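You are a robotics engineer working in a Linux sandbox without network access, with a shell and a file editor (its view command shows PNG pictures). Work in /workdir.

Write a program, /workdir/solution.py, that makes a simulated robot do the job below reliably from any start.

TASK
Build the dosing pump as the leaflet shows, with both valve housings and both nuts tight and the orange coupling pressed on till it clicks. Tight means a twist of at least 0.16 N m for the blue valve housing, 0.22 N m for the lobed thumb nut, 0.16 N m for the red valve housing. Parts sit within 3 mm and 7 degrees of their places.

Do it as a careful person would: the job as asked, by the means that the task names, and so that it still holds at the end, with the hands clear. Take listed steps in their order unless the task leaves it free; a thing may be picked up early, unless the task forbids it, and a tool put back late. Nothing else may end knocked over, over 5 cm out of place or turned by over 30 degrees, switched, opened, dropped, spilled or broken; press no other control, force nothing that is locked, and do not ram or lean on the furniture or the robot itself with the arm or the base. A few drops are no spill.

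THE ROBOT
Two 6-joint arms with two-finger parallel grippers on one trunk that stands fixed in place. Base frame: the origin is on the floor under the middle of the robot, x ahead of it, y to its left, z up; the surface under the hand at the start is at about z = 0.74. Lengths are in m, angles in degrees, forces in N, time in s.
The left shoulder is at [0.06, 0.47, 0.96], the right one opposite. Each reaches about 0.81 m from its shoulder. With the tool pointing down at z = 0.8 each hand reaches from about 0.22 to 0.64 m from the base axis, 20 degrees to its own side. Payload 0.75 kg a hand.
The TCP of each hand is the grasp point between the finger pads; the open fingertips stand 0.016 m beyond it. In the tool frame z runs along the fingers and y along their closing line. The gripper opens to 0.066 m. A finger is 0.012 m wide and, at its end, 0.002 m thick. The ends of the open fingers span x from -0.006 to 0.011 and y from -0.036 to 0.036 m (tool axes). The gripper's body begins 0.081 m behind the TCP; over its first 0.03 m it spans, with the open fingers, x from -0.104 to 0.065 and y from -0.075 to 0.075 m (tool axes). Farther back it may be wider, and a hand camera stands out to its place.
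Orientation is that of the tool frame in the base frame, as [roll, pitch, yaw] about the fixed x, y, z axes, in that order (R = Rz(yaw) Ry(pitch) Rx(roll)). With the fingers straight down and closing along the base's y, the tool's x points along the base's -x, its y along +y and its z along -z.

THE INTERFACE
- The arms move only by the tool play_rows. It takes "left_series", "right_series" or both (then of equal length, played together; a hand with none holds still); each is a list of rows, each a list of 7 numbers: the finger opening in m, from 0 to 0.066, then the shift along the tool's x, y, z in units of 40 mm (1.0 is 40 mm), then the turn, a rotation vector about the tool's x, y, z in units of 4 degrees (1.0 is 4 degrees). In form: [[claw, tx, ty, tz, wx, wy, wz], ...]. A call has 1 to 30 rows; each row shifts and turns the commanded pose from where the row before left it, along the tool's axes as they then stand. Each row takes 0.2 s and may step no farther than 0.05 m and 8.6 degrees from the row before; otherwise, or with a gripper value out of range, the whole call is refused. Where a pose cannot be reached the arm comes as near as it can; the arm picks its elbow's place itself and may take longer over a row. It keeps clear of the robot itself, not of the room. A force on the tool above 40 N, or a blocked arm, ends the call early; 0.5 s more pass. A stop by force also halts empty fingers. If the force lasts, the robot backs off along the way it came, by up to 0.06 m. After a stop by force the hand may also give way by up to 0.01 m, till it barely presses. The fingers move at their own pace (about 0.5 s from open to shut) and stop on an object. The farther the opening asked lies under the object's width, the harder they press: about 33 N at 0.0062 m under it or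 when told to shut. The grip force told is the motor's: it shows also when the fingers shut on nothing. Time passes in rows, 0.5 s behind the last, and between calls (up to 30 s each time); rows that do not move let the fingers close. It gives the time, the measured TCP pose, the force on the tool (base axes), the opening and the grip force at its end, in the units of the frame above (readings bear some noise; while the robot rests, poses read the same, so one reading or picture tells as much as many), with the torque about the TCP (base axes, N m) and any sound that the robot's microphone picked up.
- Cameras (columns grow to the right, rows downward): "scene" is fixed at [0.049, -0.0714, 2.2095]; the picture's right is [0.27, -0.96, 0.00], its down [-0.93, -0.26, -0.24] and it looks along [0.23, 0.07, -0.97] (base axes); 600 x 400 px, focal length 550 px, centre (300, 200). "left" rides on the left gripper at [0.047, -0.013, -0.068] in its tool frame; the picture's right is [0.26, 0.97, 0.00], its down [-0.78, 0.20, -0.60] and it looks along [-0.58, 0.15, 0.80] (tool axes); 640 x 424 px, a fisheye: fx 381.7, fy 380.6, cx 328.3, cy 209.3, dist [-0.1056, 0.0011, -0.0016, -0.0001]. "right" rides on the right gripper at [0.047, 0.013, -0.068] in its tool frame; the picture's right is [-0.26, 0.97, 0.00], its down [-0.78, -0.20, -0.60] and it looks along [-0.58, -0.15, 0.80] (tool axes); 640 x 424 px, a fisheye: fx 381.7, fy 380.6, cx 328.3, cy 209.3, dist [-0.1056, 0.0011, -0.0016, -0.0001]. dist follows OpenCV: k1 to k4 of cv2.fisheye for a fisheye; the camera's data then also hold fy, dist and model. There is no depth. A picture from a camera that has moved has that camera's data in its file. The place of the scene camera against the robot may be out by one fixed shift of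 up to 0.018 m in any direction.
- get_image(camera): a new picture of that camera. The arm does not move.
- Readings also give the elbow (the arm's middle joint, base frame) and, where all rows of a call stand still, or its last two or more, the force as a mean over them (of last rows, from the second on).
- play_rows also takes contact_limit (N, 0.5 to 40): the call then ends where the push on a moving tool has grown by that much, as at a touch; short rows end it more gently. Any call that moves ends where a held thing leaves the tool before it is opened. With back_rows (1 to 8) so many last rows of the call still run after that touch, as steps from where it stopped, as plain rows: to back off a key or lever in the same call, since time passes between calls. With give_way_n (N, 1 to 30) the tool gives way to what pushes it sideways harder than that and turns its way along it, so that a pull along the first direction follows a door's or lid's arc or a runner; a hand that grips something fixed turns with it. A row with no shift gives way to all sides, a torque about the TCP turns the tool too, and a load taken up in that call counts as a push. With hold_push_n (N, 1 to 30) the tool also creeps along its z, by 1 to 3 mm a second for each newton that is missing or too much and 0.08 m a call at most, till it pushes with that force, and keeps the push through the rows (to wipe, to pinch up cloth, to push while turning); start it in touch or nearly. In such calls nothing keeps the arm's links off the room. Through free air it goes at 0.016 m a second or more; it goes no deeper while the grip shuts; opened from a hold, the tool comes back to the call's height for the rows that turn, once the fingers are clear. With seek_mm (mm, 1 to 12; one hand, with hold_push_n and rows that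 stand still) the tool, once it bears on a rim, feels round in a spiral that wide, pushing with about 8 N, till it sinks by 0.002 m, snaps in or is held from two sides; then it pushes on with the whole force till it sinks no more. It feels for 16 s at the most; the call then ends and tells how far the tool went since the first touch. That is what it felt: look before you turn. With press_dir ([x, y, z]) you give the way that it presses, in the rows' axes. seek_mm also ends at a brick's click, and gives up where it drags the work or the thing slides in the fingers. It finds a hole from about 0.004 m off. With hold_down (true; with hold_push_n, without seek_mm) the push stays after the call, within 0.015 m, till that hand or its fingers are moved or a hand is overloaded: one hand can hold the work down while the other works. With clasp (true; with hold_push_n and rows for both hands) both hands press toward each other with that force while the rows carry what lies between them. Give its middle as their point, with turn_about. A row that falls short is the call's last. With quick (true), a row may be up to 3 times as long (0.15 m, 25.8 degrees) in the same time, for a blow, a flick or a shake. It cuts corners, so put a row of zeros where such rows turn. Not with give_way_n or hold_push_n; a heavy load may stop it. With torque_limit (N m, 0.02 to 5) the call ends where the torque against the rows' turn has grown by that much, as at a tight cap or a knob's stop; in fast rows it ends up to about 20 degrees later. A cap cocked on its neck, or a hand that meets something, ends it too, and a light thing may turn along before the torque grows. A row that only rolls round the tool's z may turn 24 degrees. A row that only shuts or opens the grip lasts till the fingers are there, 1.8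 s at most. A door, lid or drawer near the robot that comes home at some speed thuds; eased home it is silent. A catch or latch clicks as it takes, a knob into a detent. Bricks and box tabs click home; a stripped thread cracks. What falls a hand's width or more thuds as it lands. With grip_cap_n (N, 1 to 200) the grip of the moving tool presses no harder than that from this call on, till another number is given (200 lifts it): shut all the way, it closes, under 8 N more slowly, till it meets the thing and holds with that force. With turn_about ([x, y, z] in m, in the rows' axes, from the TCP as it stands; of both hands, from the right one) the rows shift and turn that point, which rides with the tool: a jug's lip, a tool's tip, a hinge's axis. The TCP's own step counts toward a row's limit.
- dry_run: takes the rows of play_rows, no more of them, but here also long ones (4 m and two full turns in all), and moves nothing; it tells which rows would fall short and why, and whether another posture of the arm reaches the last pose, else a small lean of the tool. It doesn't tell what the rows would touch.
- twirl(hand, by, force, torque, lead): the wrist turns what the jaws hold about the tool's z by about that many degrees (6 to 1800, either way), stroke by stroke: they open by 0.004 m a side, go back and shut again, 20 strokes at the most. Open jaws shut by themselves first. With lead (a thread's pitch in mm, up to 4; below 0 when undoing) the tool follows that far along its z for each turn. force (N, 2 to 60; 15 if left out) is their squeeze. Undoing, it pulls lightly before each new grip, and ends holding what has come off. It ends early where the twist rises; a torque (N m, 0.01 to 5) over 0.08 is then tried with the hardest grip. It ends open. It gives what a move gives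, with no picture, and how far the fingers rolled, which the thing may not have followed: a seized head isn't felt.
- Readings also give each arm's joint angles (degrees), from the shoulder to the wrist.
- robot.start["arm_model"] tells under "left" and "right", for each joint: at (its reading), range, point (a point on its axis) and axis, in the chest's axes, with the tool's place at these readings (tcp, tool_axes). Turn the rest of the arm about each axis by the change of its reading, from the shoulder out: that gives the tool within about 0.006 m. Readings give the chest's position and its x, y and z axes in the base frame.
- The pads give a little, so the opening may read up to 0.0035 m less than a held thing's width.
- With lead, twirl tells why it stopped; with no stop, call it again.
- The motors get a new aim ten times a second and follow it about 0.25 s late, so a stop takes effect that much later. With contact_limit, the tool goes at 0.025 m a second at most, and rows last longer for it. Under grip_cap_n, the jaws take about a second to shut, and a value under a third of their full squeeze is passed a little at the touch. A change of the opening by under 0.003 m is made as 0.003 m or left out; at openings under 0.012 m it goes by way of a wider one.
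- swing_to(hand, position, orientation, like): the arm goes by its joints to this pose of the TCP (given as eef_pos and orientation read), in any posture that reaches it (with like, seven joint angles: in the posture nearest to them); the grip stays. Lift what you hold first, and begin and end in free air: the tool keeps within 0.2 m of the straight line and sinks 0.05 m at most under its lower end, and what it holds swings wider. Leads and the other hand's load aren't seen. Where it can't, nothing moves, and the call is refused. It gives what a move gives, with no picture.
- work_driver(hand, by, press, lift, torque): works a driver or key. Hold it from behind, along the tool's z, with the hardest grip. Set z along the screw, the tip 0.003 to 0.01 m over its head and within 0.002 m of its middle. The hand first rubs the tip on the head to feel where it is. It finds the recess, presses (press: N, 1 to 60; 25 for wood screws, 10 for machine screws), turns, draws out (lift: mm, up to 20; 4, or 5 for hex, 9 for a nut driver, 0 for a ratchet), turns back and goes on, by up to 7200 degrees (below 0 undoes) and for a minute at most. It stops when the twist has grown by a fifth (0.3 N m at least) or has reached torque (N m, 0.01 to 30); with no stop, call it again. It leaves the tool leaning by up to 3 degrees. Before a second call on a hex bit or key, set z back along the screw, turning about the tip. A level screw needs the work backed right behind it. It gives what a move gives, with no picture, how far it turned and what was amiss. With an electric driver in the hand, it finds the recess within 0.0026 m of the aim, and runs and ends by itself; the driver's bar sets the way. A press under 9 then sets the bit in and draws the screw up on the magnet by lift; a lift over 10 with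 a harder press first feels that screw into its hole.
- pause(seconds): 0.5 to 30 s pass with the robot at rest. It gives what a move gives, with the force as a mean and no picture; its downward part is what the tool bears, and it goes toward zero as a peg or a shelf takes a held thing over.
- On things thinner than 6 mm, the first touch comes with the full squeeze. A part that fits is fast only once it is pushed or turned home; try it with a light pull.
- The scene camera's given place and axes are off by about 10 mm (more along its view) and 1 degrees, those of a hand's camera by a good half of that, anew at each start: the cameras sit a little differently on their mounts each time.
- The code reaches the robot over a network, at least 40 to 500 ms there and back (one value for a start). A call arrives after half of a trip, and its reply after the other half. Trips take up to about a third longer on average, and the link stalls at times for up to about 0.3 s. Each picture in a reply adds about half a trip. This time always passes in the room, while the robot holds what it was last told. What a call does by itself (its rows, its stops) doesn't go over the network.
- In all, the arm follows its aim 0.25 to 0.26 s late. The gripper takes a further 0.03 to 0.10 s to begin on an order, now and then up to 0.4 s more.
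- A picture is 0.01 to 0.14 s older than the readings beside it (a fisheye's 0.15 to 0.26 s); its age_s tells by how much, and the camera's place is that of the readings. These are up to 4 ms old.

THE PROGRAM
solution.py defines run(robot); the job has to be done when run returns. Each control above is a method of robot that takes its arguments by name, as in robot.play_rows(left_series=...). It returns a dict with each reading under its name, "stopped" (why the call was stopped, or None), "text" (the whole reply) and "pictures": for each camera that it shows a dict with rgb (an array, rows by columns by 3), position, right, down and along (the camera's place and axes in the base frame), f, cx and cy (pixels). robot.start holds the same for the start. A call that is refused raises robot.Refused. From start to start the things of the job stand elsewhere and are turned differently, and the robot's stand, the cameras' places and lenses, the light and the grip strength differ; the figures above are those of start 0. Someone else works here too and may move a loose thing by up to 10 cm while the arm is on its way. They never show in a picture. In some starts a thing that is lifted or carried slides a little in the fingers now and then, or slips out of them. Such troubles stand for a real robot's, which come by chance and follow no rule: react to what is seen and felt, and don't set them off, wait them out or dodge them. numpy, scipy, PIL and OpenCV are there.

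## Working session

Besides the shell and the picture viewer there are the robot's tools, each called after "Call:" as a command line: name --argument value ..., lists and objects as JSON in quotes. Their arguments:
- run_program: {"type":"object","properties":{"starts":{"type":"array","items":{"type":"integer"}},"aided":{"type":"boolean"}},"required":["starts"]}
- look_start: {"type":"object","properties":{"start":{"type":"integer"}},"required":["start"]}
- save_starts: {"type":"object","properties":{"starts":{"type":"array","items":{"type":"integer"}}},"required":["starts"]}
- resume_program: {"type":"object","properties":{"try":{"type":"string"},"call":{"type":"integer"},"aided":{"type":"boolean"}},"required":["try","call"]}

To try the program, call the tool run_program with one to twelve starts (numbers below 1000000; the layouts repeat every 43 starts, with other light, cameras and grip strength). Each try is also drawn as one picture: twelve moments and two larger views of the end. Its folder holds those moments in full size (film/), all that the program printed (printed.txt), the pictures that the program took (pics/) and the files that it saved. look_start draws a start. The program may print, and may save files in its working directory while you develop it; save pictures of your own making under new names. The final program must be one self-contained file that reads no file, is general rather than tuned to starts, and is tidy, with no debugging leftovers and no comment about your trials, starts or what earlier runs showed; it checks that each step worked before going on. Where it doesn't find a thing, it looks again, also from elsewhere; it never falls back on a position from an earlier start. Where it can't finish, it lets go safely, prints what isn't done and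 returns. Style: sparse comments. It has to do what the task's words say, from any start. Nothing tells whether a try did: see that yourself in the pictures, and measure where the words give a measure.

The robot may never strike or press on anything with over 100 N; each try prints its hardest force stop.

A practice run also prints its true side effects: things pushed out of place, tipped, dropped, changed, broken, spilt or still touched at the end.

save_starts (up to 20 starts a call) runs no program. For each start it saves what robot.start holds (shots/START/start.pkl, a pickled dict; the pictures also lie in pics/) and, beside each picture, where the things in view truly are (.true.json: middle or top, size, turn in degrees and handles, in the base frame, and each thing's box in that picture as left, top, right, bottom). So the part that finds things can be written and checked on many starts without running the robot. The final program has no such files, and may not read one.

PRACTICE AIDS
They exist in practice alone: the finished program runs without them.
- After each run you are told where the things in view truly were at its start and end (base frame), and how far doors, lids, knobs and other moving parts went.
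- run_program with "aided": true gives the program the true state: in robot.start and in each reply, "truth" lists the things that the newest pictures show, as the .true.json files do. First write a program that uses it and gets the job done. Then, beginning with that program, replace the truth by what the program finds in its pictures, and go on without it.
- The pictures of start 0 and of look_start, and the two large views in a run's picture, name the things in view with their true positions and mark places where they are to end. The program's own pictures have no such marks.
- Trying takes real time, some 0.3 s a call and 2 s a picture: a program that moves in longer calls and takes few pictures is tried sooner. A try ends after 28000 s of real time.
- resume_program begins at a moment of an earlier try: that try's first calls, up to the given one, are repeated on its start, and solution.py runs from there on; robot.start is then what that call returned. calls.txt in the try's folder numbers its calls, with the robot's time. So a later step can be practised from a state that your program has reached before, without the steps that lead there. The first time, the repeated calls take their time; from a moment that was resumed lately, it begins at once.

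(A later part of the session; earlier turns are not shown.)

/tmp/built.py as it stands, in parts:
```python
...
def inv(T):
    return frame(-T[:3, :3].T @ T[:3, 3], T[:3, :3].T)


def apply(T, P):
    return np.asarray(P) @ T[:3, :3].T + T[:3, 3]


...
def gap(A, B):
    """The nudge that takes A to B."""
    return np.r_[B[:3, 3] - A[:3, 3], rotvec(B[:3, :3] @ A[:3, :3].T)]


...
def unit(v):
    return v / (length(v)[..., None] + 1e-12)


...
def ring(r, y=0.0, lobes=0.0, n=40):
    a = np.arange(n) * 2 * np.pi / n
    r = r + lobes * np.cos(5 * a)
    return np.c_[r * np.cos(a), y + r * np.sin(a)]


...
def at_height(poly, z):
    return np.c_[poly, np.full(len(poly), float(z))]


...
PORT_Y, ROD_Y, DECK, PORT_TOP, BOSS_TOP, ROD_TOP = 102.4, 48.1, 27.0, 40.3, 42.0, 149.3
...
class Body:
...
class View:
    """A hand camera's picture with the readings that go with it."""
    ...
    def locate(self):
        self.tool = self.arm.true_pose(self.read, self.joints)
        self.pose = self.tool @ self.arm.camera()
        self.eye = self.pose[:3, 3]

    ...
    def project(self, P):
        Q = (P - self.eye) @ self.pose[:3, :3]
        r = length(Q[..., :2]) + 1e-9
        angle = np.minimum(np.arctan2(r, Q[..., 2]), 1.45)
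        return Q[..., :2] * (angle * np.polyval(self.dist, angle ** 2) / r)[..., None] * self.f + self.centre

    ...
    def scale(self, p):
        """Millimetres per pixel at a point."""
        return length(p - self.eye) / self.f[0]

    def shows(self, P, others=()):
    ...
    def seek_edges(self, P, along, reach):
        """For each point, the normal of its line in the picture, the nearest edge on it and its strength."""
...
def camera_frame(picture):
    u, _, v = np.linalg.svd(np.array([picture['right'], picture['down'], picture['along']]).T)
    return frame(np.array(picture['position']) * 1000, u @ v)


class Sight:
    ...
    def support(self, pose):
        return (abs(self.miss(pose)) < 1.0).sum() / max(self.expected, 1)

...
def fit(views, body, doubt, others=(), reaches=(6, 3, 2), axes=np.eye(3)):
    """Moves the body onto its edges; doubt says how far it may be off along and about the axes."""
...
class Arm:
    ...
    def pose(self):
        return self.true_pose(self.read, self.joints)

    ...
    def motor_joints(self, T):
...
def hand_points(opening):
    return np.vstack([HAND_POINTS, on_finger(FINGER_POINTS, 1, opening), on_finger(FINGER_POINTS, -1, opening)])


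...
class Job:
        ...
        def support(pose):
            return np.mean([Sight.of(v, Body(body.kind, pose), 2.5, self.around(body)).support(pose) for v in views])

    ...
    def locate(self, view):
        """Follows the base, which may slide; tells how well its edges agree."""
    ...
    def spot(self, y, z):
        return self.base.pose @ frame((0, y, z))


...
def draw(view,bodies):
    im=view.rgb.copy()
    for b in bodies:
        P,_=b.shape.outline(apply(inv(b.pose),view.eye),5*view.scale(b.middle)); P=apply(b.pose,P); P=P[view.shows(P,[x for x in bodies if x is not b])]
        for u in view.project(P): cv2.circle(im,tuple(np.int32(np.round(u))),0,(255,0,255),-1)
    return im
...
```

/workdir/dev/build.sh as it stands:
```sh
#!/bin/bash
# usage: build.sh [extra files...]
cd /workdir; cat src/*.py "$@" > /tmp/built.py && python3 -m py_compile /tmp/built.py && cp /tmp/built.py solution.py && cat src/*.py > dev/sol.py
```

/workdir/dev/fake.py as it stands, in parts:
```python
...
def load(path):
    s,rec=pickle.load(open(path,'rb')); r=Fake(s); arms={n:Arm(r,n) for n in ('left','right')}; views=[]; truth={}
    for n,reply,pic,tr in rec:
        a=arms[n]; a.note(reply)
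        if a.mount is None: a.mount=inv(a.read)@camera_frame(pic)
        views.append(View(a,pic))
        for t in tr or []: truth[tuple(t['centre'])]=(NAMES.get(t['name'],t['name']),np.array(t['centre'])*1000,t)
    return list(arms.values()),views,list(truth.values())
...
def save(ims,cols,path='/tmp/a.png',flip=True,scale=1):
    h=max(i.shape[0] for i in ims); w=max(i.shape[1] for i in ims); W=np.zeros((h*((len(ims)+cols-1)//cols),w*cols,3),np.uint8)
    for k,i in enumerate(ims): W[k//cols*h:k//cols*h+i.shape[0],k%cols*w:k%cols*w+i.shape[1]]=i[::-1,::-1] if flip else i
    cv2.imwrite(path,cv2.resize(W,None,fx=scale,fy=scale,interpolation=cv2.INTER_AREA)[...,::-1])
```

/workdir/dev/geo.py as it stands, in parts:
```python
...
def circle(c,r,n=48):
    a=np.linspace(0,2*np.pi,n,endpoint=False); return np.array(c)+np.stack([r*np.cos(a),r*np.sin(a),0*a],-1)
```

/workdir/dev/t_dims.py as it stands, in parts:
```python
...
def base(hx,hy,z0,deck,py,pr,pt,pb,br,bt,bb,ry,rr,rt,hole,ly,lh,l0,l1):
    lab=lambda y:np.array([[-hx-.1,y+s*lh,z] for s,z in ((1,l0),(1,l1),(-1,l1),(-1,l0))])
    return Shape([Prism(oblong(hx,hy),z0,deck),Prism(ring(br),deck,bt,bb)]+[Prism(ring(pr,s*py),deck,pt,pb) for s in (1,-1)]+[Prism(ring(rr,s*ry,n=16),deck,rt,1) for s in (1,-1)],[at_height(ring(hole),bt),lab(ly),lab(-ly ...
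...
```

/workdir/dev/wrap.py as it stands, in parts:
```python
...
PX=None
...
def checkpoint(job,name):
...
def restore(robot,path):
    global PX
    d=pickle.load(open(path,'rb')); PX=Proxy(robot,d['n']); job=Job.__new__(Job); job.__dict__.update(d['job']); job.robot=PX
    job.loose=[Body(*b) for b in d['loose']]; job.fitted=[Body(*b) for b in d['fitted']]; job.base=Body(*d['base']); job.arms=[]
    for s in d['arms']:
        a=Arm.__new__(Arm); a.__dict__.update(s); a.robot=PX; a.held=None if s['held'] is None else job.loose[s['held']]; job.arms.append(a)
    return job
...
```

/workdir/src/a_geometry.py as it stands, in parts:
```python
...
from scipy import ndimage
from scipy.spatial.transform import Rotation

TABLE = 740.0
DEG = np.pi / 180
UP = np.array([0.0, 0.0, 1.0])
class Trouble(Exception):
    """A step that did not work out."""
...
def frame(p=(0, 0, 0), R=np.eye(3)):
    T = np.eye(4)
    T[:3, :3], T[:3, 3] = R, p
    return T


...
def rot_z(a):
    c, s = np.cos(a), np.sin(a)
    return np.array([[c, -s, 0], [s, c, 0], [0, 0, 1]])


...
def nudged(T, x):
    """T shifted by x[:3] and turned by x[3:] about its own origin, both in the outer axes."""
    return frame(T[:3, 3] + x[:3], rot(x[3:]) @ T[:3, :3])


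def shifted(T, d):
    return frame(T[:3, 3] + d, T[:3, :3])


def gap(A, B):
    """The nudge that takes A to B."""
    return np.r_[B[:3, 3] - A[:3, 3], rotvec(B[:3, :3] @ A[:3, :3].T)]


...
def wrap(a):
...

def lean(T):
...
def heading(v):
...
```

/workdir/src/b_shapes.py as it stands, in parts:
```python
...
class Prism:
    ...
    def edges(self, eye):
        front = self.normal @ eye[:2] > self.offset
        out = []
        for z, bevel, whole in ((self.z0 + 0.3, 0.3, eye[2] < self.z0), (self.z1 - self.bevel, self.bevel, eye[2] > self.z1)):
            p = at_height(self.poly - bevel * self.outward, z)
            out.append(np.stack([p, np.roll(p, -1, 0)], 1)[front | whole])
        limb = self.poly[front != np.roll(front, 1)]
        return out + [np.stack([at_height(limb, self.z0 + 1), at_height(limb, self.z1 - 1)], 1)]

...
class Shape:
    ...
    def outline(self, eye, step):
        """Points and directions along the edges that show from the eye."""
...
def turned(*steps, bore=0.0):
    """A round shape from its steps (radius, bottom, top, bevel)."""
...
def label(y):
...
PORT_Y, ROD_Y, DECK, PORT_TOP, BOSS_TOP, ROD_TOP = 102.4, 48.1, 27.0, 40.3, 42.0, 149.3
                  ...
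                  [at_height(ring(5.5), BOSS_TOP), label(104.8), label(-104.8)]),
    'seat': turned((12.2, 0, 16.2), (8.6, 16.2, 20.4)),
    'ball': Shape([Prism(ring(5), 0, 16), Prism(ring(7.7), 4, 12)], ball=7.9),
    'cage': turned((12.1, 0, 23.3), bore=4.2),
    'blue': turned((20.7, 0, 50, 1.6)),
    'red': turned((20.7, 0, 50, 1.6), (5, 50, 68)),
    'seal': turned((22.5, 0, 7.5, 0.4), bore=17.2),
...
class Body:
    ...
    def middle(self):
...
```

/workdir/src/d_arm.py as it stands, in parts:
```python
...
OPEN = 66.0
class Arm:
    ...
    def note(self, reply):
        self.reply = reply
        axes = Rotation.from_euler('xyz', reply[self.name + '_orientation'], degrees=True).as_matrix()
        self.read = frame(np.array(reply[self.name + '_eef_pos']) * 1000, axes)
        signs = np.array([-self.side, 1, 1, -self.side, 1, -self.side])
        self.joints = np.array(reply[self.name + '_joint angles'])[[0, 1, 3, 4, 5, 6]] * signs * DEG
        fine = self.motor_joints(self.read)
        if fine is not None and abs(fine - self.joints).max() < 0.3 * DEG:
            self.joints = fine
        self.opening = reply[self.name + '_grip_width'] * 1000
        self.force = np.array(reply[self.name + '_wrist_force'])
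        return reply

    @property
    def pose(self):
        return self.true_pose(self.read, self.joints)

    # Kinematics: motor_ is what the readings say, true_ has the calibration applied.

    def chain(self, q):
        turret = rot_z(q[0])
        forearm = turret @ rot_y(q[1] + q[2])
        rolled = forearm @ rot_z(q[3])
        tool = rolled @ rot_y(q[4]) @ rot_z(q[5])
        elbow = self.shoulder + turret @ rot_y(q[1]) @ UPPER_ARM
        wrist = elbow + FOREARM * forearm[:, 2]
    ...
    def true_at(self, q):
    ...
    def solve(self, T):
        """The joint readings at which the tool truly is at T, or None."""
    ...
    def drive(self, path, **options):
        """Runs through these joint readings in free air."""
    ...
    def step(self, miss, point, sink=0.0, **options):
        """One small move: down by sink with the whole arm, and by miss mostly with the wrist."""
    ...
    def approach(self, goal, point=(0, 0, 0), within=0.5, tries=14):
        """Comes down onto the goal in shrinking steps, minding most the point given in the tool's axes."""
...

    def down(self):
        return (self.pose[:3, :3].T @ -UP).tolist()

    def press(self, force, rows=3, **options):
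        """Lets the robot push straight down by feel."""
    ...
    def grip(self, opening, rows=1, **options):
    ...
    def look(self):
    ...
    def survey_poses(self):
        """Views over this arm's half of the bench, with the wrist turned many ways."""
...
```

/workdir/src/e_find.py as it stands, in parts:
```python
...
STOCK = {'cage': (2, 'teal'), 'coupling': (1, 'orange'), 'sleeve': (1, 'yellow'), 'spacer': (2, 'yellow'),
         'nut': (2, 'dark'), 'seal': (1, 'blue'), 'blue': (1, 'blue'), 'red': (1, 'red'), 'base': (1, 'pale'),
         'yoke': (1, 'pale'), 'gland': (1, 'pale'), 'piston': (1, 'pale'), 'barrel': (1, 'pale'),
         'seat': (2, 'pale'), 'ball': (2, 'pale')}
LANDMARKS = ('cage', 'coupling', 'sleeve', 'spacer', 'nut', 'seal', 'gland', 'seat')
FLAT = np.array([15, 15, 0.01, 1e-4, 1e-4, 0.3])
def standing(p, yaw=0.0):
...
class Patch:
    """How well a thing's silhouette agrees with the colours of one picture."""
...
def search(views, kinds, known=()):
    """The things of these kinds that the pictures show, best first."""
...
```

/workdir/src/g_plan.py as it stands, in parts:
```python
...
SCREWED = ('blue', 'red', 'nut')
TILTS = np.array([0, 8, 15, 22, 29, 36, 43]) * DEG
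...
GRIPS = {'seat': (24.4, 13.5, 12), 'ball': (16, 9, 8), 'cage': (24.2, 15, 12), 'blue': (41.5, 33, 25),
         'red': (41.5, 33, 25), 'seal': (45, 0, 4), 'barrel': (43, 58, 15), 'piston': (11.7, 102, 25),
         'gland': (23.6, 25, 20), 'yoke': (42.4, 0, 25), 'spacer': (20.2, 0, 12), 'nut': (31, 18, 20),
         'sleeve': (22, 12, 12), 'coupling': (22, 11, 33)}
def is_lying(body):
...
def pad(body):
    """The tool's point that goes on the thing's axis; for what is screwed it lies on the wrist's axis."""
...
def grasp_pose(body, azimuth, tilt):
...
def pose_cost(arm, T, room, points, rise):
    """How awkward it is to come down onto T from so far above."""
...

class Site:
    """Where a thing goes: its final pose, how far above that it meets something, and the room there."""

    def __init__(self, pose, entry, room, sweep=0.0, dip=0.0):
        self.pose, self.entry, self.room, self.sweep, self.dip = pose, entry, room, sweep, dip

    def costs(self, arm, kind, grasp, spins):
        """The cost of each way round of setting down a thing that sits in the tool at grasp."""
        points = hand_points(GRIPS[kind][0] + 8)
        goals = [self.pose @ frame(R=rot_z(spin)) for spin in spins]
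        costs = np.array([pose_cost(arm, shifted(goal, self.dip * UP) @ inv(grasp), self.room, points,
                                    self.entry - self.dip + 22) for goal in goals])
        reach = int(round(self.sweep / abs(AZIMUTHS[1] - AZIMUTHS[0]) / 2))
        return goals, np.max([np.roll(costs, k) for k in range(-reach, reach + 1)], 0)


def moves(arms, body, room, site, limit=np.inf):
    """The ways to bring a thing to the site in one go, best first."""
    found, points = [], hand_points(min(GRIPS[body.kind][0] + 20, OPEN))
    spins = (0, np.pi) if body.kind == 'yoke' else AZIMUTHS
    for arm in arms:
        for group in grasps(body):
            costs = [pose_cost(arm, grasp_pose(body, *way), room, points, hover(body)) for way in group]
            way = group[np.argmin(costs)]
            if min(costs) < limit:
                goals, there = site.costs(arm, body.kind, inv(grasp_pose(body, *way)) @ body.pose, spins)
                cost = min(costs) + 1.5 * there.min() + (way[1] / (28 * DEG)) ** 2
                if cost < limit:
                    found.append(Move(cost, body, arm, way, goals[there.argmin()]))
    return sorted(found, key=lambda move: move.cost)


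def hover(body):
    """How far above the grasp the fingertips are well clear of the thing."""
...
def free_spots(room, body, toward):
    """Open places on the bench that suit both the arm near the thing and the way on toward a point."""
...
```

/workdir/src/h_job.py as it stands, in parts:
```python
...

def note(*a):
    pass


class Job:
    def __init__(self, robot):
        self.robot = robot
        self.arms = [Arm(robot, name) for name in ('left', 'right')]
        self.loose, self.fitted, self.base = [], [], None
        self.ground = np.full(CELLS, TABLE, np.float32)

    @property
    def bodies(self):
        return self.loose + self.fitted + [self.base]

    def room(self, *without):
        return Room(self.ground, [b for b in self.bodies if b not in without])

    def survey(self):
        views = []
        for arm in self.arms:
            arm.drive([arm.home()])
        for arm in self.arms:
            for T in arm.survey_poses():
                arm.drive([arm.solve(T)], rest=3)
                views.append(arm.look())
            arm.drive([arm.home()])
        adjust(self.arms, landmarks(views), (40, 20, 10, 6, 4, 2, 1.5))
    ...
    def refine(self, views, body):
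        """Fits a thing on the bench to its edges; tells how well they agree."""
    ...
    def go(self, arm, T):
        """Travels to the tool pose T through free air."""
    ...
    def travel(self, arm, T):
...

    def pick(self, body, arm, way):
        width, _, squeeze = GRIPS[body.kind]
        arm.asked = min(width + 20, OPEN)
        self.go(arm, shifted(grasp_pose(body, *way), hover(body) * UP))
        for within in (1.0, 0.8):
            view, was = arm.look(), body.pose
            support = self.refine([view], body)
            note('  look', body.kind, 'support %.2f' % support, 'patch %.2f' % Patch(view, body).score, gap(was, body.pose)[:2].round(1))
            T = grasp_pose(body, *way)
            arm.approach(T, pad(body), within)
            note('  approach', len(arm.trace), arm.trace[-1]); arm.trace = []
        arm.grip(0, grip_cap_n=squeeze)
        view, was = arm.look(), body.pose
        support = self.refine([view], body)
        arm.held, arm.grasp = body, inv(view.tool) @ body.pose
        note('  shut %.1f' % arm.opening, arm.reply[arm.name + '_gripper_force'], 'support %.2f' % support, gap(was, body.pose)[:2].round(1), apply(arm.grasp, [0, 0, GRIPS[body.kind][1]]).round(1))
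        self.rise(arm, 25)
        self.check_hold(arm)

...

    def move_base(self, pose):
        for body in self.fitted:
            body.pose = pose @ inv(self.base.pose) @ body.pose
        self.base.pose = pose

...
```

```bash
cd /workdir && cat dev/t_dims.py | head -50; python3 - <<'E'
import json,glob
for f in glob.glob('shots/0/pics/*scene*.true.json'):
    d=json.load(open(f))
    for t in (d if isinstance(d,list) else d.get('things',d)): print({k:v for k,v in t.items() if k in('name','size','handles')})
E
```

```text
from t_prof import *
def base(hx,hy,z0,deck,py,pr,pt,pb,br,bt,bb,ry,rr,rt,hole,ly,lh,l0,l1):
    lab=lambda y:np.array([[-hx-.1,y+s*lh,z] for s,z in ((1,l0),(1,l1),(-1,l1),(-1,l0))])
    return Shape([Prism(oblong(hx,hy),z0,deck),Prism(ring(br),deck,bt,bb)]+[Prism(ring(pr,s*py),deck,pt,pb) for s in (1,-1)]+[Prism(ring(rr,s*ry,n=16),deck,rt,1) for s in (1,-1)],[at_height(ring(hole),bt),lab(ly),lab(-ly)])
F={'base':(base,[30,128,3,27.5,103,15.5,41,.8,17,42,1,48.5,4,149,5.3,105,18,6.5,22.5]),
 'seat':(lambda r,h,r2,h2:turned((r,0,h),(r2,h,h2)),[12,16,9,20]),
 'cage':(lambda r,h,b:turned((r,0,h),bore=b),[12,23,4.2]),
 'blue':(lambda r,h,b:turned((r,0,h,b)),[20.7,50,1.4]),
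 'seal':(lambda r,h,b,i:turned((r,0,h,b),bore=i),[22.5,8,.8,17.3]),
 'barrel':(lambda r,h,i:turned((r,0,h),bore=i),[21.3,74,17.5]),
 'piston':(lambda r,h,r2,h2,r3,h3:turned((r,0,h),(r2,h,h2),(r3,h2,h3)),[16.5,18,6,119,4.5,131]),
 'gland':(lambda r,h,r2,h2,r3,h3,i:turned((r,0,h),(r2,h,h2),(r3,h2,h3),bore=i),[16.5,7,21.5,13,11.5,34,6.2]),
 'yoke':(lambda x,y,h,r,r2,ry:Shape([Prism(oblong(x,y),0,h)],[at_height(ring(a,b),h) for a,b in((r,0),(r2,ry),(r2,-ry))]),[21,64,10,12.3,4.6,49]),
 'spacer':(lambda r,h,b:turned((r,0,h),bore=b),[10,11,4.4]),
 'nut':(lambda r,h,r2,l,h2,b:Shape([Prism(ring(r),0,h),Prism(ring(r2,lobes=l),h,h2,b)]),[8,11,15.5,1.5,24,1]),
 'sleeve':(lambda r,h,b:turned((r,0,h),bore=b),[11,22,6.5]),
 'coupling':(lambda r,h,r2,h2,h3,b:turned((r,0,h),(r2,h,h2),(r,h2,h3,b)),[11,13,6,19,27,.8])}
def more0():
    arms,views,found=all0(); A={a.name:a for a in arms}
    views+=load_log('../runs/011_start0/log.pkl',A)[1][:7]+load_log('../runs/013_start0/log.pkl',A)[1]
    return arms,views,found
def dims(kind,items,found):
    f,p=F[kind]; p=np.array(p,float); p0=p.copy()
    for reach in (6,4,3,3,2,2):
        sh=f(*p); per=[f(*(p+d)) for d in np.eye(len(p))*0.01]; H=np.eye(len(p))/1.5**2; g=(p0-p)/1.5**2; sup=[]
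        for v,b in items:
            b.shape=sh; eye=apply(inv(b.pose),v.eye); E=sh.edges(eye); E2=[s.edges(eye) for s in per]
            if any(e.shape!=E.shape or abs(e-E).max()>.1 for e in E2): continue
            d=E[:,1]-E[:,0]; n=length(d); end=np.cumsum(n); s=np.arange(.5,end[-1],3*v.scale(b.middle)); i=np.searchsorted(end,s); t=((end[i]-s)/n[i])[:,None]
            at=lambda E:E[i,1]*(1-t)+E[i,0]*t
            P=at(E); ok=~sh.hides(eye,P+1.5*unit(eye-P),-.3)&v.shows(apply(b.pose,P),[x for x in found if length(x.middle-b.middle)>10])
            if ok.sum()<10: continue
            W=apply(b.pose,P[ok]); nrm,fd,st=v.seek_edges(W,unit(d[i])[ok]@b.pose[:3,:3].T,reach); uv=v.project(W); r=((uv-fd)*nrm).sum(1)
            J=np.array([((v.project(apply(b.pose,at(e)[ok]))-uv)*nrm).sum(1)/.01 for e in E2]+[((v.project(apply(nudged(b.pose,x),P[ok]))-uv)*nrm).sum(1)/1e-3 for x in np.eye(6)*1e-3]).T
            w=(st>7)/(1+(r/(reach/2))**2)**2*.5; h=(J.T*w)@J; gg=-(J.T*w)@r; k=len(p)
            pri=np.array([1,1,.4,.002,.002,.1 if kind in('nut','yoke','base') else 1e-4])**-2; h[k:,k:]+=np.diag(pri); gg[k:]+=pri*gap(b.pose,b.first)
            hi=np.linalg.inv(h[k:,k:]); H+=h[:k,:k]-h[:k,k:]@hi@h[k:,:k]; g+=gg[:k]-h[:k,k:]@hi@gg[k:]; b.pose=nudged(b.pose,hi@gg[k:]); sup.append((abs(r)<1).mean())
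        p=p+np.linalg.solve(H,g)*1.3
    print(kind,p.round(1),'support',np.mean(sup).round(2),len(sup))
if __name__=='__main__':
    arms,views,found=more0()
    for kind in sys.argv[1:] or F:
        items=[]
        for b in found:
            if b.kind!=kind: continue
            vs=sorted([v for v in views if Patch(v,b).share>0.6],key=lambda v:length(v.eye-b.middle))[:60 if kind=='base' else 14]
            if kind=='nut':
                b.pose=max((b.pose@frame(R=rot_z(a*DEG)) for a in range(0,72,6)),key=lambda T:sum(Sight.of(v,Body('nut',T),2).support(T) for v in vs))
            for v in vs: c=Body(kind,b.pose); c.first=b.pose; items.append((v,c))
        dims(kind,items,found)
{'name': 'valve seat', 'size': [0.024, 0.024, 0.02]}
{'name': 'ball cage', 'size': [0.024, 0.024, 0.023]}
{'name': 'brass spacer', 'size': [0.02, 0.02, 0.011]}
{'name': 'valve seat', 'size': [0.024, 0.024, 0.02]}
{'name': 'valve ball', 'size': [0.016, 0.016, 0.016]}
{'name': 'ball cage', 'size': [0.024, 0.024, 0.023]}
{'name': 'brass spacer', 'size': [0.02, 0.02, 0.011]}
{'name': 'barrel seal', 'size': [0.045, 0.045, 0.008]}
{'name': 'pump barrel', 'size': [0.043, 0.043, 0.074]}
{'name': 'pump piston', 'size': [0.033, 0.033, 0.131]}
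{'name': 'rod gland', 'size': [0.043, 0.043, 0.034]}
{'name': 'pump yoke', 'size': [0.128, 0.042, 0.01]}
{'name': 'stroke sleeve', 'size': [0.022, 0.022, 0.022]}
{'name': 'blue valve housing', 'size': [0.042, 0.042, 0.05]}
{'name': 'lobed thumb nut', 'size': [0.034, 0.034, 0.024]}
{'name': 'red valve housing', 'size': [0.042, 0.042, 0.068]}
```

```bash
cd /workdir && ls runs/019_start0/pics runs/020_start0/pics | head; cat runs/020_start0/pics/$(ls runs/020_start0/pics | grep json | tail -1) | head -c 700; cat > dev/offline.py <<'E'
from fake import *
import json,glob
def job_from(path):
    d=pickle.load(open(path,'rb')); job=Job.__new__(Job); job.__dict__.update(d['job'])
    job.loose=[Body(*b) for b in d['loose']]; job.fitted=[Body(*b) for b in d['fitted']]; job.base=Body(*d['base']); job.arms=[]
    for s in d['arms']:
        a=Arm.__new__(Arm); a.__dict__.update(s); a.held=None if s['held'] is None else job.loose[s['held']]; job.arms.append(a)
    return job
def view_from(job,png,opening):
    pic=json.load(open(png[:-4]+'.json')); pic['rgb']=cv2.imread(png)[...,::-1].copy(); arm=job.arms['right' in png.split('/')[-1]]
    arm.read=camera_frame(pic)@inv(arm.mount); arm.joints=arm.motor_joints(arm.read); arm.opening=opening
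    return View(arm,pic)
E
```

```text
runs/019_start0/pics:
515_left.json
515_left.png
525_left.json
525_left.png

runs/020_start0/pics:
527_left.json
527_left.png
548_left.json
{"position": [0.3894, 0.0813, 0.8807], "right": [0.6294, 0.777, 0.012], "down": [0.6359, -0.5239, 0.5667], "along": [0.4466, -0.3491, -0.8238], "f": 381.7, "cx": 328.3, "cy": 209.3, "fy": 380.6, "dist": [-0.1056, 0.0011, -0.0016, -0.0001], "model": "fisheye", "age_s": 0.201}
```

```bash
cd /workdir/dev && cat > /tmp/t.py <<'E'
import sys; sys.path.insert(0,'/workdir/dev')
from offline import *
job=job_from('/workdir/runs/019_start0/ck_tight.pkl'); ims=[]
views=[(view_from(job,p,49),z) for p,z in(('/workdir/runs/019_start0/pics/525_left.png',29),(sorted(glob.glob('/workdir/runs/018_start0/pics/*left.png'))[-1],29.3),(sorted(glob.glob('/workdir/runs/020_start0/pics/*left.png'))[-1],29))]
for v,z in views:
    job.locate(v); S=[]
    for r in np.arange(15,22.1,.25):
      for h in np.arange(38,54,.5):
        P=apply(job.spot(PORT_Y,z),at_height(ring(r,n=90),h)); al=unit(np.roll(P,-1,0)-P); n,f,st=v.seek_edges(P,al,2); ok=(abs(((v.project(P)-f)*n).sum(1))<.8)&(st>7)&v.shows(P); S.append((ok.mean().round(2),r,h))
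    print(sorted(S)[::-1][:6])
    b=job.fitted[-1]; b.pose=job.spot(PORT_Y,z); c=v.project(b.middle).astype(int); ims.append(draw(v,[b],2,(c[0]-110,max(c[1]-130,0),c[0]+110,c[1]+130)))
save(ims,3)
E
python3 /tmp/t.py
```

```text
[(np.float64(0.28), np.float64(21.5), np.float64(45.5)), (np.float64(0.27), np.float64(22.0), np.float64(45.0)), (np.float64(0.26), np.float64(19.75), np.float64(44.0)), (np.float64(0.24), np.float64(21.75), np.float64(45.5)), (np.float64(0.24), np.float64(20.75), np.float64(46.5)), (np.float64(0.24), np.float64(19.75), np.float64(43.5))]
[(np.float64(0.38), np.float64(19.5), np.float64(47.0)), (np.float64(0.36), np.float64(21.25), np.float64(46.0)), (np.float64(0.34), np.float64(19.5), np.float64(46.5)), (np.float64(0.33), np.float64(21.0), np.float64(46.0)), (np.float64(0.33), np.float64(20.25), np.float64(47.0)), (np.float64(0.33), np.float64(20.0), np.float64(45.5))]
[(np.float64(0.27), np.float64(21.5), np.float64(46.0)), (np.float64(0.27), np.float64(15.75), np.float64(50.5)), (np.float64(0.26), np.float64(22.0), np.float64(45.5)), (np.float64(0.26), np.float64(21.25), np.float64(46.5)), (np.float64(0.26), np.float64(21.25), np.float64(46.0)), (np.float64(0.26), np.float64(20.0), np.float64(44.5))]
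```

View /tmp/a.png

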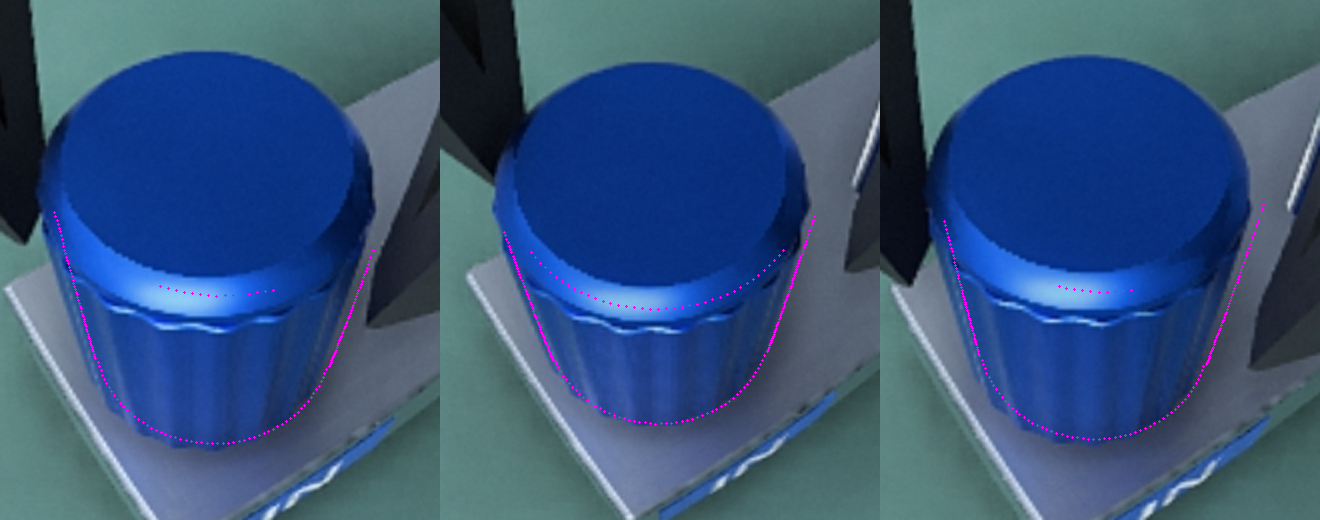

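```bash
cd /workdir && python3 - <<'E'
s=open('src/b_shapes.py').read()
s=s.replace('''        limb = self.poly[front != np.roll(front, 1)]
        return out''','''        if self.z1 - self.z0 < 4.5:
            return out[1:]
        limb = self.poly[front != np.roll(front, 1)]
        return out''').replace("(8.6, 16.2, 20.4)","(8.6, 15.8, 20.4)")
s=s.replace("turned((20.7, 0, 50, 1.6)),","turned((20.6, 0, 44.5), (17, 46.5, 50)),").replace("turned((20.7, 0, 50, 1.6), (5, 50, 68))","turned((20.6, 0, 44.5), (17, 46.5, 50), (5, 50, 68))")
open('src/b_shapes.py','w').write(s)
s=open('dev/t_dims.py').read()
s=s.replace("(lambda r,h,b:turned((r,0,h,b)),[20.7,50,1.4])","(lambda r,h,r2,h2:turned((r,0,h),(r2,h2-3.5,h2)),[20.6,44.5,17,50])")
open('dev/t_dims.py','w').write(s)
E
dev/build.sh; cd dev; timeout 300 python3 t_dims.py blue; cat > /tmp/t.py <<'E'
import sys; sys.path.insert(0,'/workdir/dev')
from offline import *
job=job_from('/workdir/runs/019_start0/ck_tight.pkl'); ims=[]
views=[(view_from(job,p,49),z) for p,z in(('/workdir/runs/019_start0/pics/525_left.png',29),(sorted(glob.glob('/workdir/runs/018_start0/pics/*left.png'))[-1],29.3),(sorted(glob.glob('/workdir/runs/020_start0/pics/*left.png'))[-1],29))]
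for v,z in views:
    job.locate(v); b=Body('blue',job.spot(PORT_Y,z)); s=fit([v],b,np.array([1,1,1,.002,.002,.002]),(),(8,5,3,2))[0]; print(gap(job.spot(PORT_Y,z),b.pose)[:3],s.support(b.pose),job.base.pose[:3,3]); c=v.project(b.middle).astype(int); ims.append(draw(v,[b,job.base],1.5,(c[0]-150,max(c[1]-130,0),c[0]+150,c[1]+170)) if 0 else draw(v,[b,job.base],2,(c[0]-130,max(c[1]-150,0),c[0]+130,c[1]+130)))
save(ims,3)
E
python3 /tmp/t.py
```

```text
blue [21.  45.  17.7 50.8] support 0.87 14
[ 0.72  0.76 -0.22] 0.4344262295081967 [422.97 -57.9  741.16]
[-0.28  1.11  2.08] 0.7958579881656804 [422.92 -56.87 741.24]
[ 0.77  0.37 -0.27] 0.40226628895184136 [423.07 -57.98 740.83]
```

View /tmp/a.png

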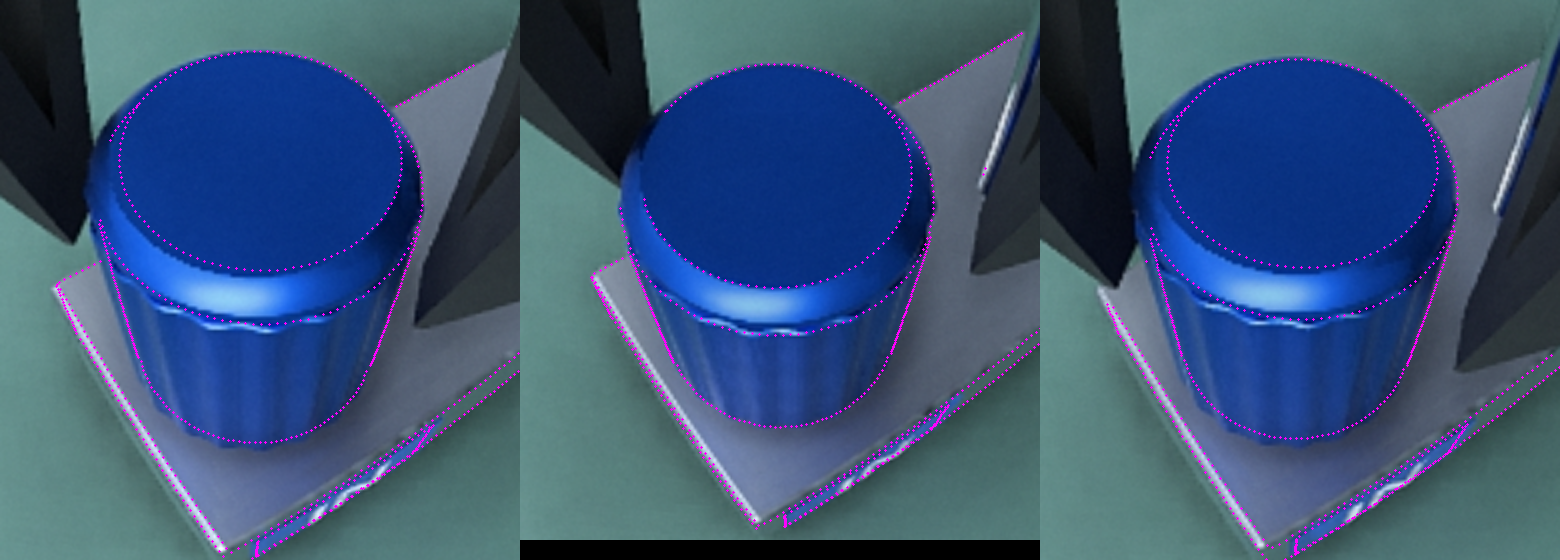

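```bash
cd /workdir && python3 - <<'E'
s=open('src/b_shapes.py').read()
s=s.replace("(20.6, 0, 44.5), (17, 46.5, 50)","(20.9, 0, 44.7), (17.6, 47, 50.4)").replace("(5, 50, 68)","(5, 50.4, 68)")
open('src/b_shapes.py','w').write(s)

s=open('src/a_geometry.py').read()
s=s.replace('''def gap(A, B):''','''def swung(T, centre, angle):
    """T turned about the upright through centre."""
    return frame(centre, rot_z(angle)) @ frame(-centre) @ T


def gap(A, B):''')
open('src/a_geometry.py','w').write(s)

s=open('src/d_arm.py').read()
s=s.replace('''    def down(self):''','''    def rise(self, height):
        top = shifted(self.pose, height * UP)
        for _ in range(10):
            miss = gap(self.pose, top)
            if miss[2] < 4 or not self.step(0.6 * miss * [1, 1, 0, 1, 1, 1], self.pose[:3, 3], -min(miss[2], 35)):
                return

    def swing(self, centre, angle, **options):
        """Turns the tool about the upright through centre."""
        path = [self.solve(swung(self.pose, centre, a)) for a in np.linspace(0, angle, int(abs(angle) / (8 * DEG)) + 2)[1:]]
        if any(q is None for q in path):
            raise Trouble('a turn is out of reach')
        return self.drive(path, **options)

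    def down(self):''')
s=s.replace('''    # Kinematics:''','''    @property
    def azimuth(self):
        return wrap(heading(self.pose[:, 1]) - np.pi / 2)

    @property
    def tilt(self):
        return np.pi - lean(self.pose)

    # Kinematics:''')
s=s.replace('''        self.force = np.array(reply[self.name + '_wrist_force'])
''','''        self.force, self.moment = np.array(reply[self.name + '_wrist_force']), np.array(reply[self.name + '_moment'])
''')
open('src/d_arm.py','w').write(s)

s=open('src/g_plan.py').read()
old=s[s.index("class Site:"):s.index("def moves(")]
s=s.replace(old,'''class Site:
    """Where a thing goes: its pose, how far above that it is clear of all, and the turn it gets there."""

    def __init__(self, pose, lift, room, sweep=0):
        self.pose, self.lift, self.room, self.sweep = pose, lift, room, sweep

    def costs(self, arm, kind, grasp, spins):
        """The cost of each way round of setting down a thing that sits in the tool at grasp."""
        points = hand_points(GRIPS[kind][0] + 8)
        goals = [self.pose @ frame(R=rot_z(spin)) for spin in spins]
        costs = np.array([pose_cost(arm, goal @ inv(grasp), self.room, points, self.lift + 22) for goal in goals])
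        return goals, np.max([np.roll(costs, k) for k in range(self.sweep + 1)], 0)


''')
s+='''def relays(arms, body, room, site):
    """Moves to an open place from which the thing can be taken on, each with the cost of both legs."""
    for _, p in zip(range(4), free_spots(room, body, site.pose[:3, 3])):
        for yaw in np.arange(0, 180, 45 if body.kind == 'yoke' else 180) * DEG:
            for second in moves(arms, Body(body.kind, standing(p, yaw)), room, site)[:1]:
                for first in moves(arms, body, room, Site(standing(p, yaw), 0, room))[:1]:
                    first.cost = 5 + first.cost / 2 + second.cost
                    yield first


def stroke(arm, body, tilt, room):
    """The azimuths, in screwing order, over which the hand can turn the thing at this tilt."""
    points = hand_points(GRIPS[body.kind][0] + 9)
    around = heading(body.middle - arm.shoulder) + np.arange(120, -121, -5) * DEG
    costs = np.array([pose_cost(arm, grasp_pose(body, a, tilt), room, points, hover(body)) for a in around])
    runs, count = ndimage.label(costs < 12)
    return max((around[runs == k + 1] for k in range(count)), key=len, default=[])


def best_stroke(arms, body, room):
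    found = [(arm, tilt, stroke(arm, body, tilt, room)) for arm in arms for tilt in TILTS]
    arm, tilt, around = max(found, key=lambda f: min(len(f[2]), 30) / (1 + (f[1] / (22 * DEG)) ** 2))
    if len(around) < 5:
        raise Trouble(f'no room to turn the {NAMES[body.kind]}')
    return arm, tilt, around


'''
open('src/g_plan.py','w').write(s)
s=open('src/e_find.py').read()
s=s.replace('''LANDMARKS =''','''NAMES = {kind: kind + ' housing' * (kind in ('blue', 'red')) for kind in STOCK}
LANDMARKS =''')
open('src/e_find.py','w').write(s)

s=open('src/h_job.py').read()
s=s.replace('''def note(*a):
    pass
''','''def note(*a):
    pass


def snap(*a):
    pass


# In the leaflet's order. kind: its places along the base, and the height of its foot when it is set in,
# where the close fit begins, and where it clears all that is below.
PORTS, RODS = (PORT_Y, -PORT_Y), (ROD_Y, -ROD_Y)
STEPS = {'seat': (PORTS, 33, PORT_TOP, PORT_TOP), 'ball': (PORTS, 48.5, 49, 54), 'cage': (PORTS, 49.3, 53.5, 65),
         'blue': ((PORT_Y,), 35, PORT_TOP, 73), 'red': ((-PORT_Y,), 35, PORT_TOP, 73),
         'seal': ((0,), DECK, BOSS_TOP, BOSS_TOP), 'barrel': ((0,), 34.5, BOSS_TOP, BOSS_TOP),
         'piston': ((0,), BOSS_TOP, 109, 109), 'gland': ((0,), 101.5, 173, 173), 'yoke': ((0,), 117, ROD_TOP, 173),
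         'spacer': (RODS, 127, ROD_TOP, ROD_TOP), 'nut': (RODS, 143, ROD_TOP, ROD_TOP),
         'sleeve': ((0,), 135.5, 173, 173), 'coupling': ((0,), 166, 173, 173)}
''')
old=s[s.index("    def pick(self"):s.index("    def move_base(")]
s=s.replace(old,'''    def pick(self, move):
        body, arm = move.body, move.arm
        width, _, squeeze = GRIPS[body.kind]
        arm.asked = min(width + 20, OPEN)
        self.go(arm, shifted(grasp_pose(body, *move.way), hover(body) * UP))
        for within in (1.2, 0.8):
            view, was = arm.look(), body.pose
            support = self.refine([view], body)
            score = Patch(view, body).score
            note('  look', body.kind, 'support %.2f' % support, 'patch %.2f' % score, gap(was, body.pose)[:2].round(1))
            if support < 0.15 and score < 0.15:
                snap('gone', view, self.bodies)
                self.loose.remove(body)
                raise Trouble(f'the {NAMES[body.kind]} is no longer there')
            arm.approach(grasp_pose(body, *move.way), pad(body), within)
            note('  approach', len(arm.trace), arm.trace[-1]); arm.trace = []
        arm.grip(0, grip_cap_n=squeeze)
        view, was = arm.look(), body.pose
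        support = self.refine([view], body)
        arm.held, arm.grasp = body, inv(view.tool) @ body.pose
        note('  shut %.1f' % arm.opening, arm.reply[arm.name + '_gripper_force'], 'support %.2f' % support, gap(was, body.pose)[:2].round(1), apply(arm.grasp, [0, 0, GRIPS[body.kind][1]]).round(1))
        snap('shut', view, self.bodies)
        arm.rise(25)
        self.check_hold(arm)

    def check_hold(self, arm):
        """Finds how the held thing sits in the fingers now."""
        view, body = arm.look(), arm.held
        if arm.opening < GRIPS[body.kind][0] - 8:
            snap('lost', view, self.bodies)
            arm.held = None
            self.loose.remove(body)
            raise Trouble(f'the {NAMES[body.kind]} slipped out')
        was, found = view.tool @ arm.grasp, []
        for drop, tip, doubt in [(0, 0, 0.5)] + [(drop, tip, 2) for drop in (-3, 0, 3, 6) for tip in (0, -6, 6)]:
            centre = frame(apply(view.tool, pad(body)))
            probe = Body(body.kind, nudged(centre, np.r_[-drop * UP, tip * DEG * view.tool[:3, 1]]) @ inv(centre) @ was)
            sight = fit([view], probe, np.array([1, 0.5, 1, 0.005, 0.025, 0.005]) * doubt, self.around(body), (7, 4, 2.5),
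                        view.tool[:3, :3])[0]
            found.append((sight.support(probe.pose) + 0.1 * (doubt < 1), probe.pose))
            if found[0][0] > 0.75:
                break
        support, body.pose = max(found, key=lambda f: f[0])
        d = gap(arm.grasp, inv(view.tool) @ body.pose)
        note('  hold %.1f' % arm.opening, 'support %.2f -> %.2f' % (found[0][0] - 0.1, support), d[:3].round(1), (d[3:] / DEG).round(1))
        arm.grasp = inv(view.tool) @ body.pose
        return view

    def let_go(self, arm, pose):
        body, arm.held = arm.held, None
        body.pose = pose
        arm.grip(GRIPS[body.kind][0] + 9)
        return body

    def set_down(self, arm, goal):
        self.go(arm, shifted(goal, 25 * UP) @ inv(arm.grasp))
        self.check_hold(arm)
        arm.approach(shifted(goal, UP) @ inv(arm.grasp), arm.grasp[:3, 3], 2.5); arm.trace = []
        arm.press(1, rows=2)
        pose = arm.pose @ arm.grasp
        note('  touch', where(self, arm, goal))
        body = self.let_go(arm, standing(pose[:3, 3], heading(pose[:, 0])))
        arm.rise(hover(body))
        view = arm.look()
        note('  set down support %.2f' % self.refine([view], body))
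        snap('relay', view, self.bodies)

    def fetch(self, kind, places):
        """Picks up a thing of this kind, handing it across the bench if need be; tells the move and its place."""
        _, home, _, clear = STEPS[kind]
        for _ in range(4):
            room = self.room()
            sites = [Site(self.spot(y, home), clear - home, room, 4 * (kind in SCREWED)) for y in places]
            stock = [b for b in self.loose if b.kind == kind]
            if not stock:
                raise Trouble(f'no {NAMES[kind]} is to be seen')
            direct = [[None if is_lying(b) else next(iter(moves(self.arms, b, self.room(b), site, 40)), None)
                       for site in sites] for b in stock]
            cost = np.array([[min(move.cost, 25) if move else 25 for move in row] for row in direct])
            i, j = min(zip(*linear_sum_assignment(cost)), key=lambda pair: cost[pair])
            body, move = stock[i], direct[i][j]
            choices = [move] if move else []
            if cost[i, j] > 14:
                choices += relays(self.arms, body, self.room(body), sites[j])
            if not choices:
                raise Trouble(f'no way to bring the {NAMES[kind]} to its place')
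            m = best = min(choices, key=lambda m: m.cost)
            note('MOVE' if best is move else 'RELAY', kind, m.arm.name, 'cost %.1f' % m.cost, np.array(m.way) / DEG, 'at', m.body.middle.round(), 'to', m.goal[:3, 3].round())
            self.pick(best)
            if best is move:
                return move, places[j]
            self.set_down(best.arm, best.goal)
        raise Trouble(f'the {NAMES[kind]} could not be handed across')

    def insert(self, arm, goal):
        """Lowers the held thing into its place; tells how it sits on the base."""
        kind = arm.held.kind
        _, home, entry, clear = STEPS[kind]
        place, top = inv(self.base.pose) @ goal, clear + 16
        self.go(arm, shifted(goal, (top - home) * UP) @ inv(arm.grasp))
        for attempt in range(4):
            view = self.check_hold(arm)
            self.locate(view)
            snap(kind, view, self.bodies)
            goal = self.base.pose @ place
            for z in sorted({clear, entry}, reverse=True):
                if z < top:
                    ok = arm.approach(shifted(goal, (z - home + 2) * UP) @ inv(arm.grasp), arm.grasp[:3, 3], 0.45 if z == entry else 0.9)
                    note('  approach', ok, len(arm.trace), where(self, arm, goal)); arm.trace = []
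            if kind == 'ball' or self.lower(arm, goal):
                return place
            arm.rise(10)
            top = (arm.pose @ arm.grasp)[2, 3] - TABLE + 4
        raise Trouble(f'the {NAMES[kind]} does not go in')

    def lower(self, arm, goal):
        def left():
            return (arm.pose @ arm.grasp)[2, 3] - goal[2, 3]

        seeks = 0
        while True:
            before = left()
            arm.press(3, rows=int(np.clip(before / 3 + 2, 4, 12)))
            note('  press', where(self, arm, goal))
            if before - left() > 3 and left() > 2:
                continue
            view = self.check_hold(arm)
            snap('in', view, self.bodies)
            if left() < 2:
                return True
            if seeks == 2:
                return False
            arm.press(4, seek_mm=3)
            note('  seek', where(self, arm, goal))
            seeks += 1

    def gauge(self, view, body):
        """How far above its place a fitted thing shows, and how well its edges agree there."""
        found = []
        for rise in (0, 2, -2, 4, 6, 8, 11, 14):
            probe = Body(body.kind, shifted(body.pose, rise * UP))
            sight = fit([view], probe, np.array([0.5, 0.5, 1.5, 0.002, 0.002, 0.1]), self.around(body), (6, 4, 2.5))[0]
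            found.append((sight.support(probe.pose) - 0.004 * rise, probe.pose))
        support, pose = max(found, key=lambda f: f[0])
        note('  gauge', body.kind, 'support %.2f' % support, gap(body.pose, pose)[:3].round(1), 'z %.1f' % (pose[2, 3] - self.base.pose[2, 3]))
        return pose[2, 3] - body.pose[2, 3], support

    def screw(self, arm, body):
        """Turns the thing, which the hand holds on its thread, stroke by stroke until it is tight."""
        width, twist = GRIPS[body.kind][0], 0.5
        tilt, near = arm.tilt, False
        around = stroke(arm, body, tilt, self.room(body))
        for count in range(90):
            if len(around):
                start = arm.azimuth
                if not near:
                    push = dict(hold_push_n=3, press_dir=arm.down()) if count == 0 else {}
                    done = arm.swing(body.middle, min(wrap(around[-1] - start), -0.1) if abs(around[0] - around[-1]) < 3 else -((start - around[-1]) % (2 * np.pi)), rest=2, torque_limit=0.25, **push)
                    near = not done or arm.moment[2] > 0.22
                    note('  stroke %.0f' % (wrap(arm.azimuth - start) / DEG), arm.force, arm.moment, '%.1f' % arm.opening)
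                if near:
                    arm.grip(0, grip_cap_n=200)
                    peak = 0
                    while wrap(arm.azimuth - around[-1]) > 3 * DEG:
                        arm.swing(body.middle, -5 * DEG, rest=2)
                        note('  tighten %.1f' % (wrap(arm.azimuth - start) / DEG), arm.force, arm.moment, '%.1f' % arm.opening)
                        peak = max(peak, arm.moment[2])
                        if peak > twist:
                            arm.grip(width + 9)
                            return arm
                    near = peak > 0.22
            arm.grip(width + 9)
            if count == 0:
                arm.rise(hover(body))
                arm, tilt, around = best_stroke(self.arms, body, self.room(body))
                note('  strokes', arm.name, tilt / DEG, np.array(around)[[0, -1]] / DEG)
                arm.asked = width + 9
                self.go(arm, shifted(grasp_pose(body, around[0], tilt), hover(body) * UP))
            else:
                arm.swing(body.middle, (around[0] - arm.azimuth + 0.3) % (2 * np.pi) - 0.3)
            view = arm.look()
            self.locate(view)
            rise, support = self.gauge(view, body)
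            if support > 0.5:
                body.pose = shifted(body.pose, np.clip(rise, -2, 2) * UP)
            snap('tw', view, self.bodies)
            arm.approach(grasp_pose(body, around[0], tilt), pad(body), 1.0); arm.trace = []
            arm.grip(0, grip_cap_n=GRIPS[body.kind][2])
        raise Trouble(f'the {NAMES[body.kind]} does not get tight')

    def click(self, arm):
        for force in (12, 20, 30):
            arm.press(force, rows=8)
            note('  click', force, where(self, arm, self.spot(0, 161)))
            if 'click' in arm.reply['text']:
                return True

    def install(self, kind, places):
        move, y = self.fetch(kind, places)
        arm = move.arm
        place = self.insert(arm, move.goal)
        body = arm.held
        self.loose.remove(body)
        self.fitted.append(body)
        if kind == 'coupling':
            self.click(arm)
        if kind in SCREWED:
            arm.held, body.pose = None, self.base.pose @ place
            arm = self.screw(arm, body)
        else:
            self.let_go(arm, self.base.pose @ place)
        arm.rise(hover(body))
        view = arm.look()
        self.locate(view)
        self.gauge(view, body)
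        snap('done', view, self.bodies)
        return y

''')
open('src/h_job.py','w').write(s)
s=open('src/a_geometry.py').read()
s=s.replace("from scipy.spatial","from scipy.optimize import linear_sum_assignment\nfrom scipy.spatial")
open('src/a_geometry.py','w').write(s)
E
cat > dev/exp6.py <<'E'
def where(job,arm,goal):
    g=gap(goal,arm.pose@arm.grasp); return f'off {g[:3].round(1)} tilt {(g[3:]/DEG).round(1)} F {arm.force} t {PX.t}'
def draw(view,bodies):
    im=view.rgb.copy()
    for b in bodies:
        P,_=b.shape.outline(apply(inv(b.pose),view.eye),5*view.scale(b.middle)); P=apply(b.pose,P); P=P[view.shows(P,[x for x in bodies if x is not b])]
        for u in view.project(P): cv2.circle(im,tuple(np.int32(np.round(u))),0,(255,0,255),-1)
    return im
def snap(name,view,bodies): cv2.imwrite(f'o_{PX.n:04d}_{name}.jpg',draw(view,bodies)[::-1,::-1,::-1],[cv2.IMWRITE_JPEG_QUALITY,92])
def cheat(job,kind):
    arm=job.arms[0]
    for a in job.arms:
        if a.held is None: a.rise(60)
    views=[]
    for a in job.arms:
        job.travel(a,a.true_at(a.home()))
    for a in job.arms:
        for T in list(a.survey_poses())[1:8]:
            a.drive([a.solve(shifted(T,20*UP)) if a.solve(shifted(T,20*UP)) is not None else a.solve(T)],rest=3); views.append(a.look())
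        a.drive([a.home()])
    new=search(views,[kind],job.bodies); note('refound',[(b.kind,b.middle.round()) for b in new])
    for b in new: job.loose.append(b); job.refine(views,b)
def build(job,kinds):
    for kind in kinds:
        places=[y for y in STEPS[kind][0] if not any(b.kind==kind and abs((inv(job.base.pose)@b.pose)[1,3]-y)<10 for b in job.fitted)]
        fails=0
        while places:
            try: places.remove(job.install(kind,places))
            except Trouble as e:
                note('TROUBLE',e); print(kind,e); fails+=1
                if fails>2 or any(a.held for a in job.arms): return
                cheat(job,kind)
        checkpoint(job,kind)
E
cat > dev/m.py <<'E'
def run(robot):
    job=restore(robot,'/workdir/runs/014_start0/ck_survey.pkl')
    build(job,list(STEPS))
E
dev/build.sh dev/wrap.py dev/exp6.py dev/m.py
```

```text
(no output)
```

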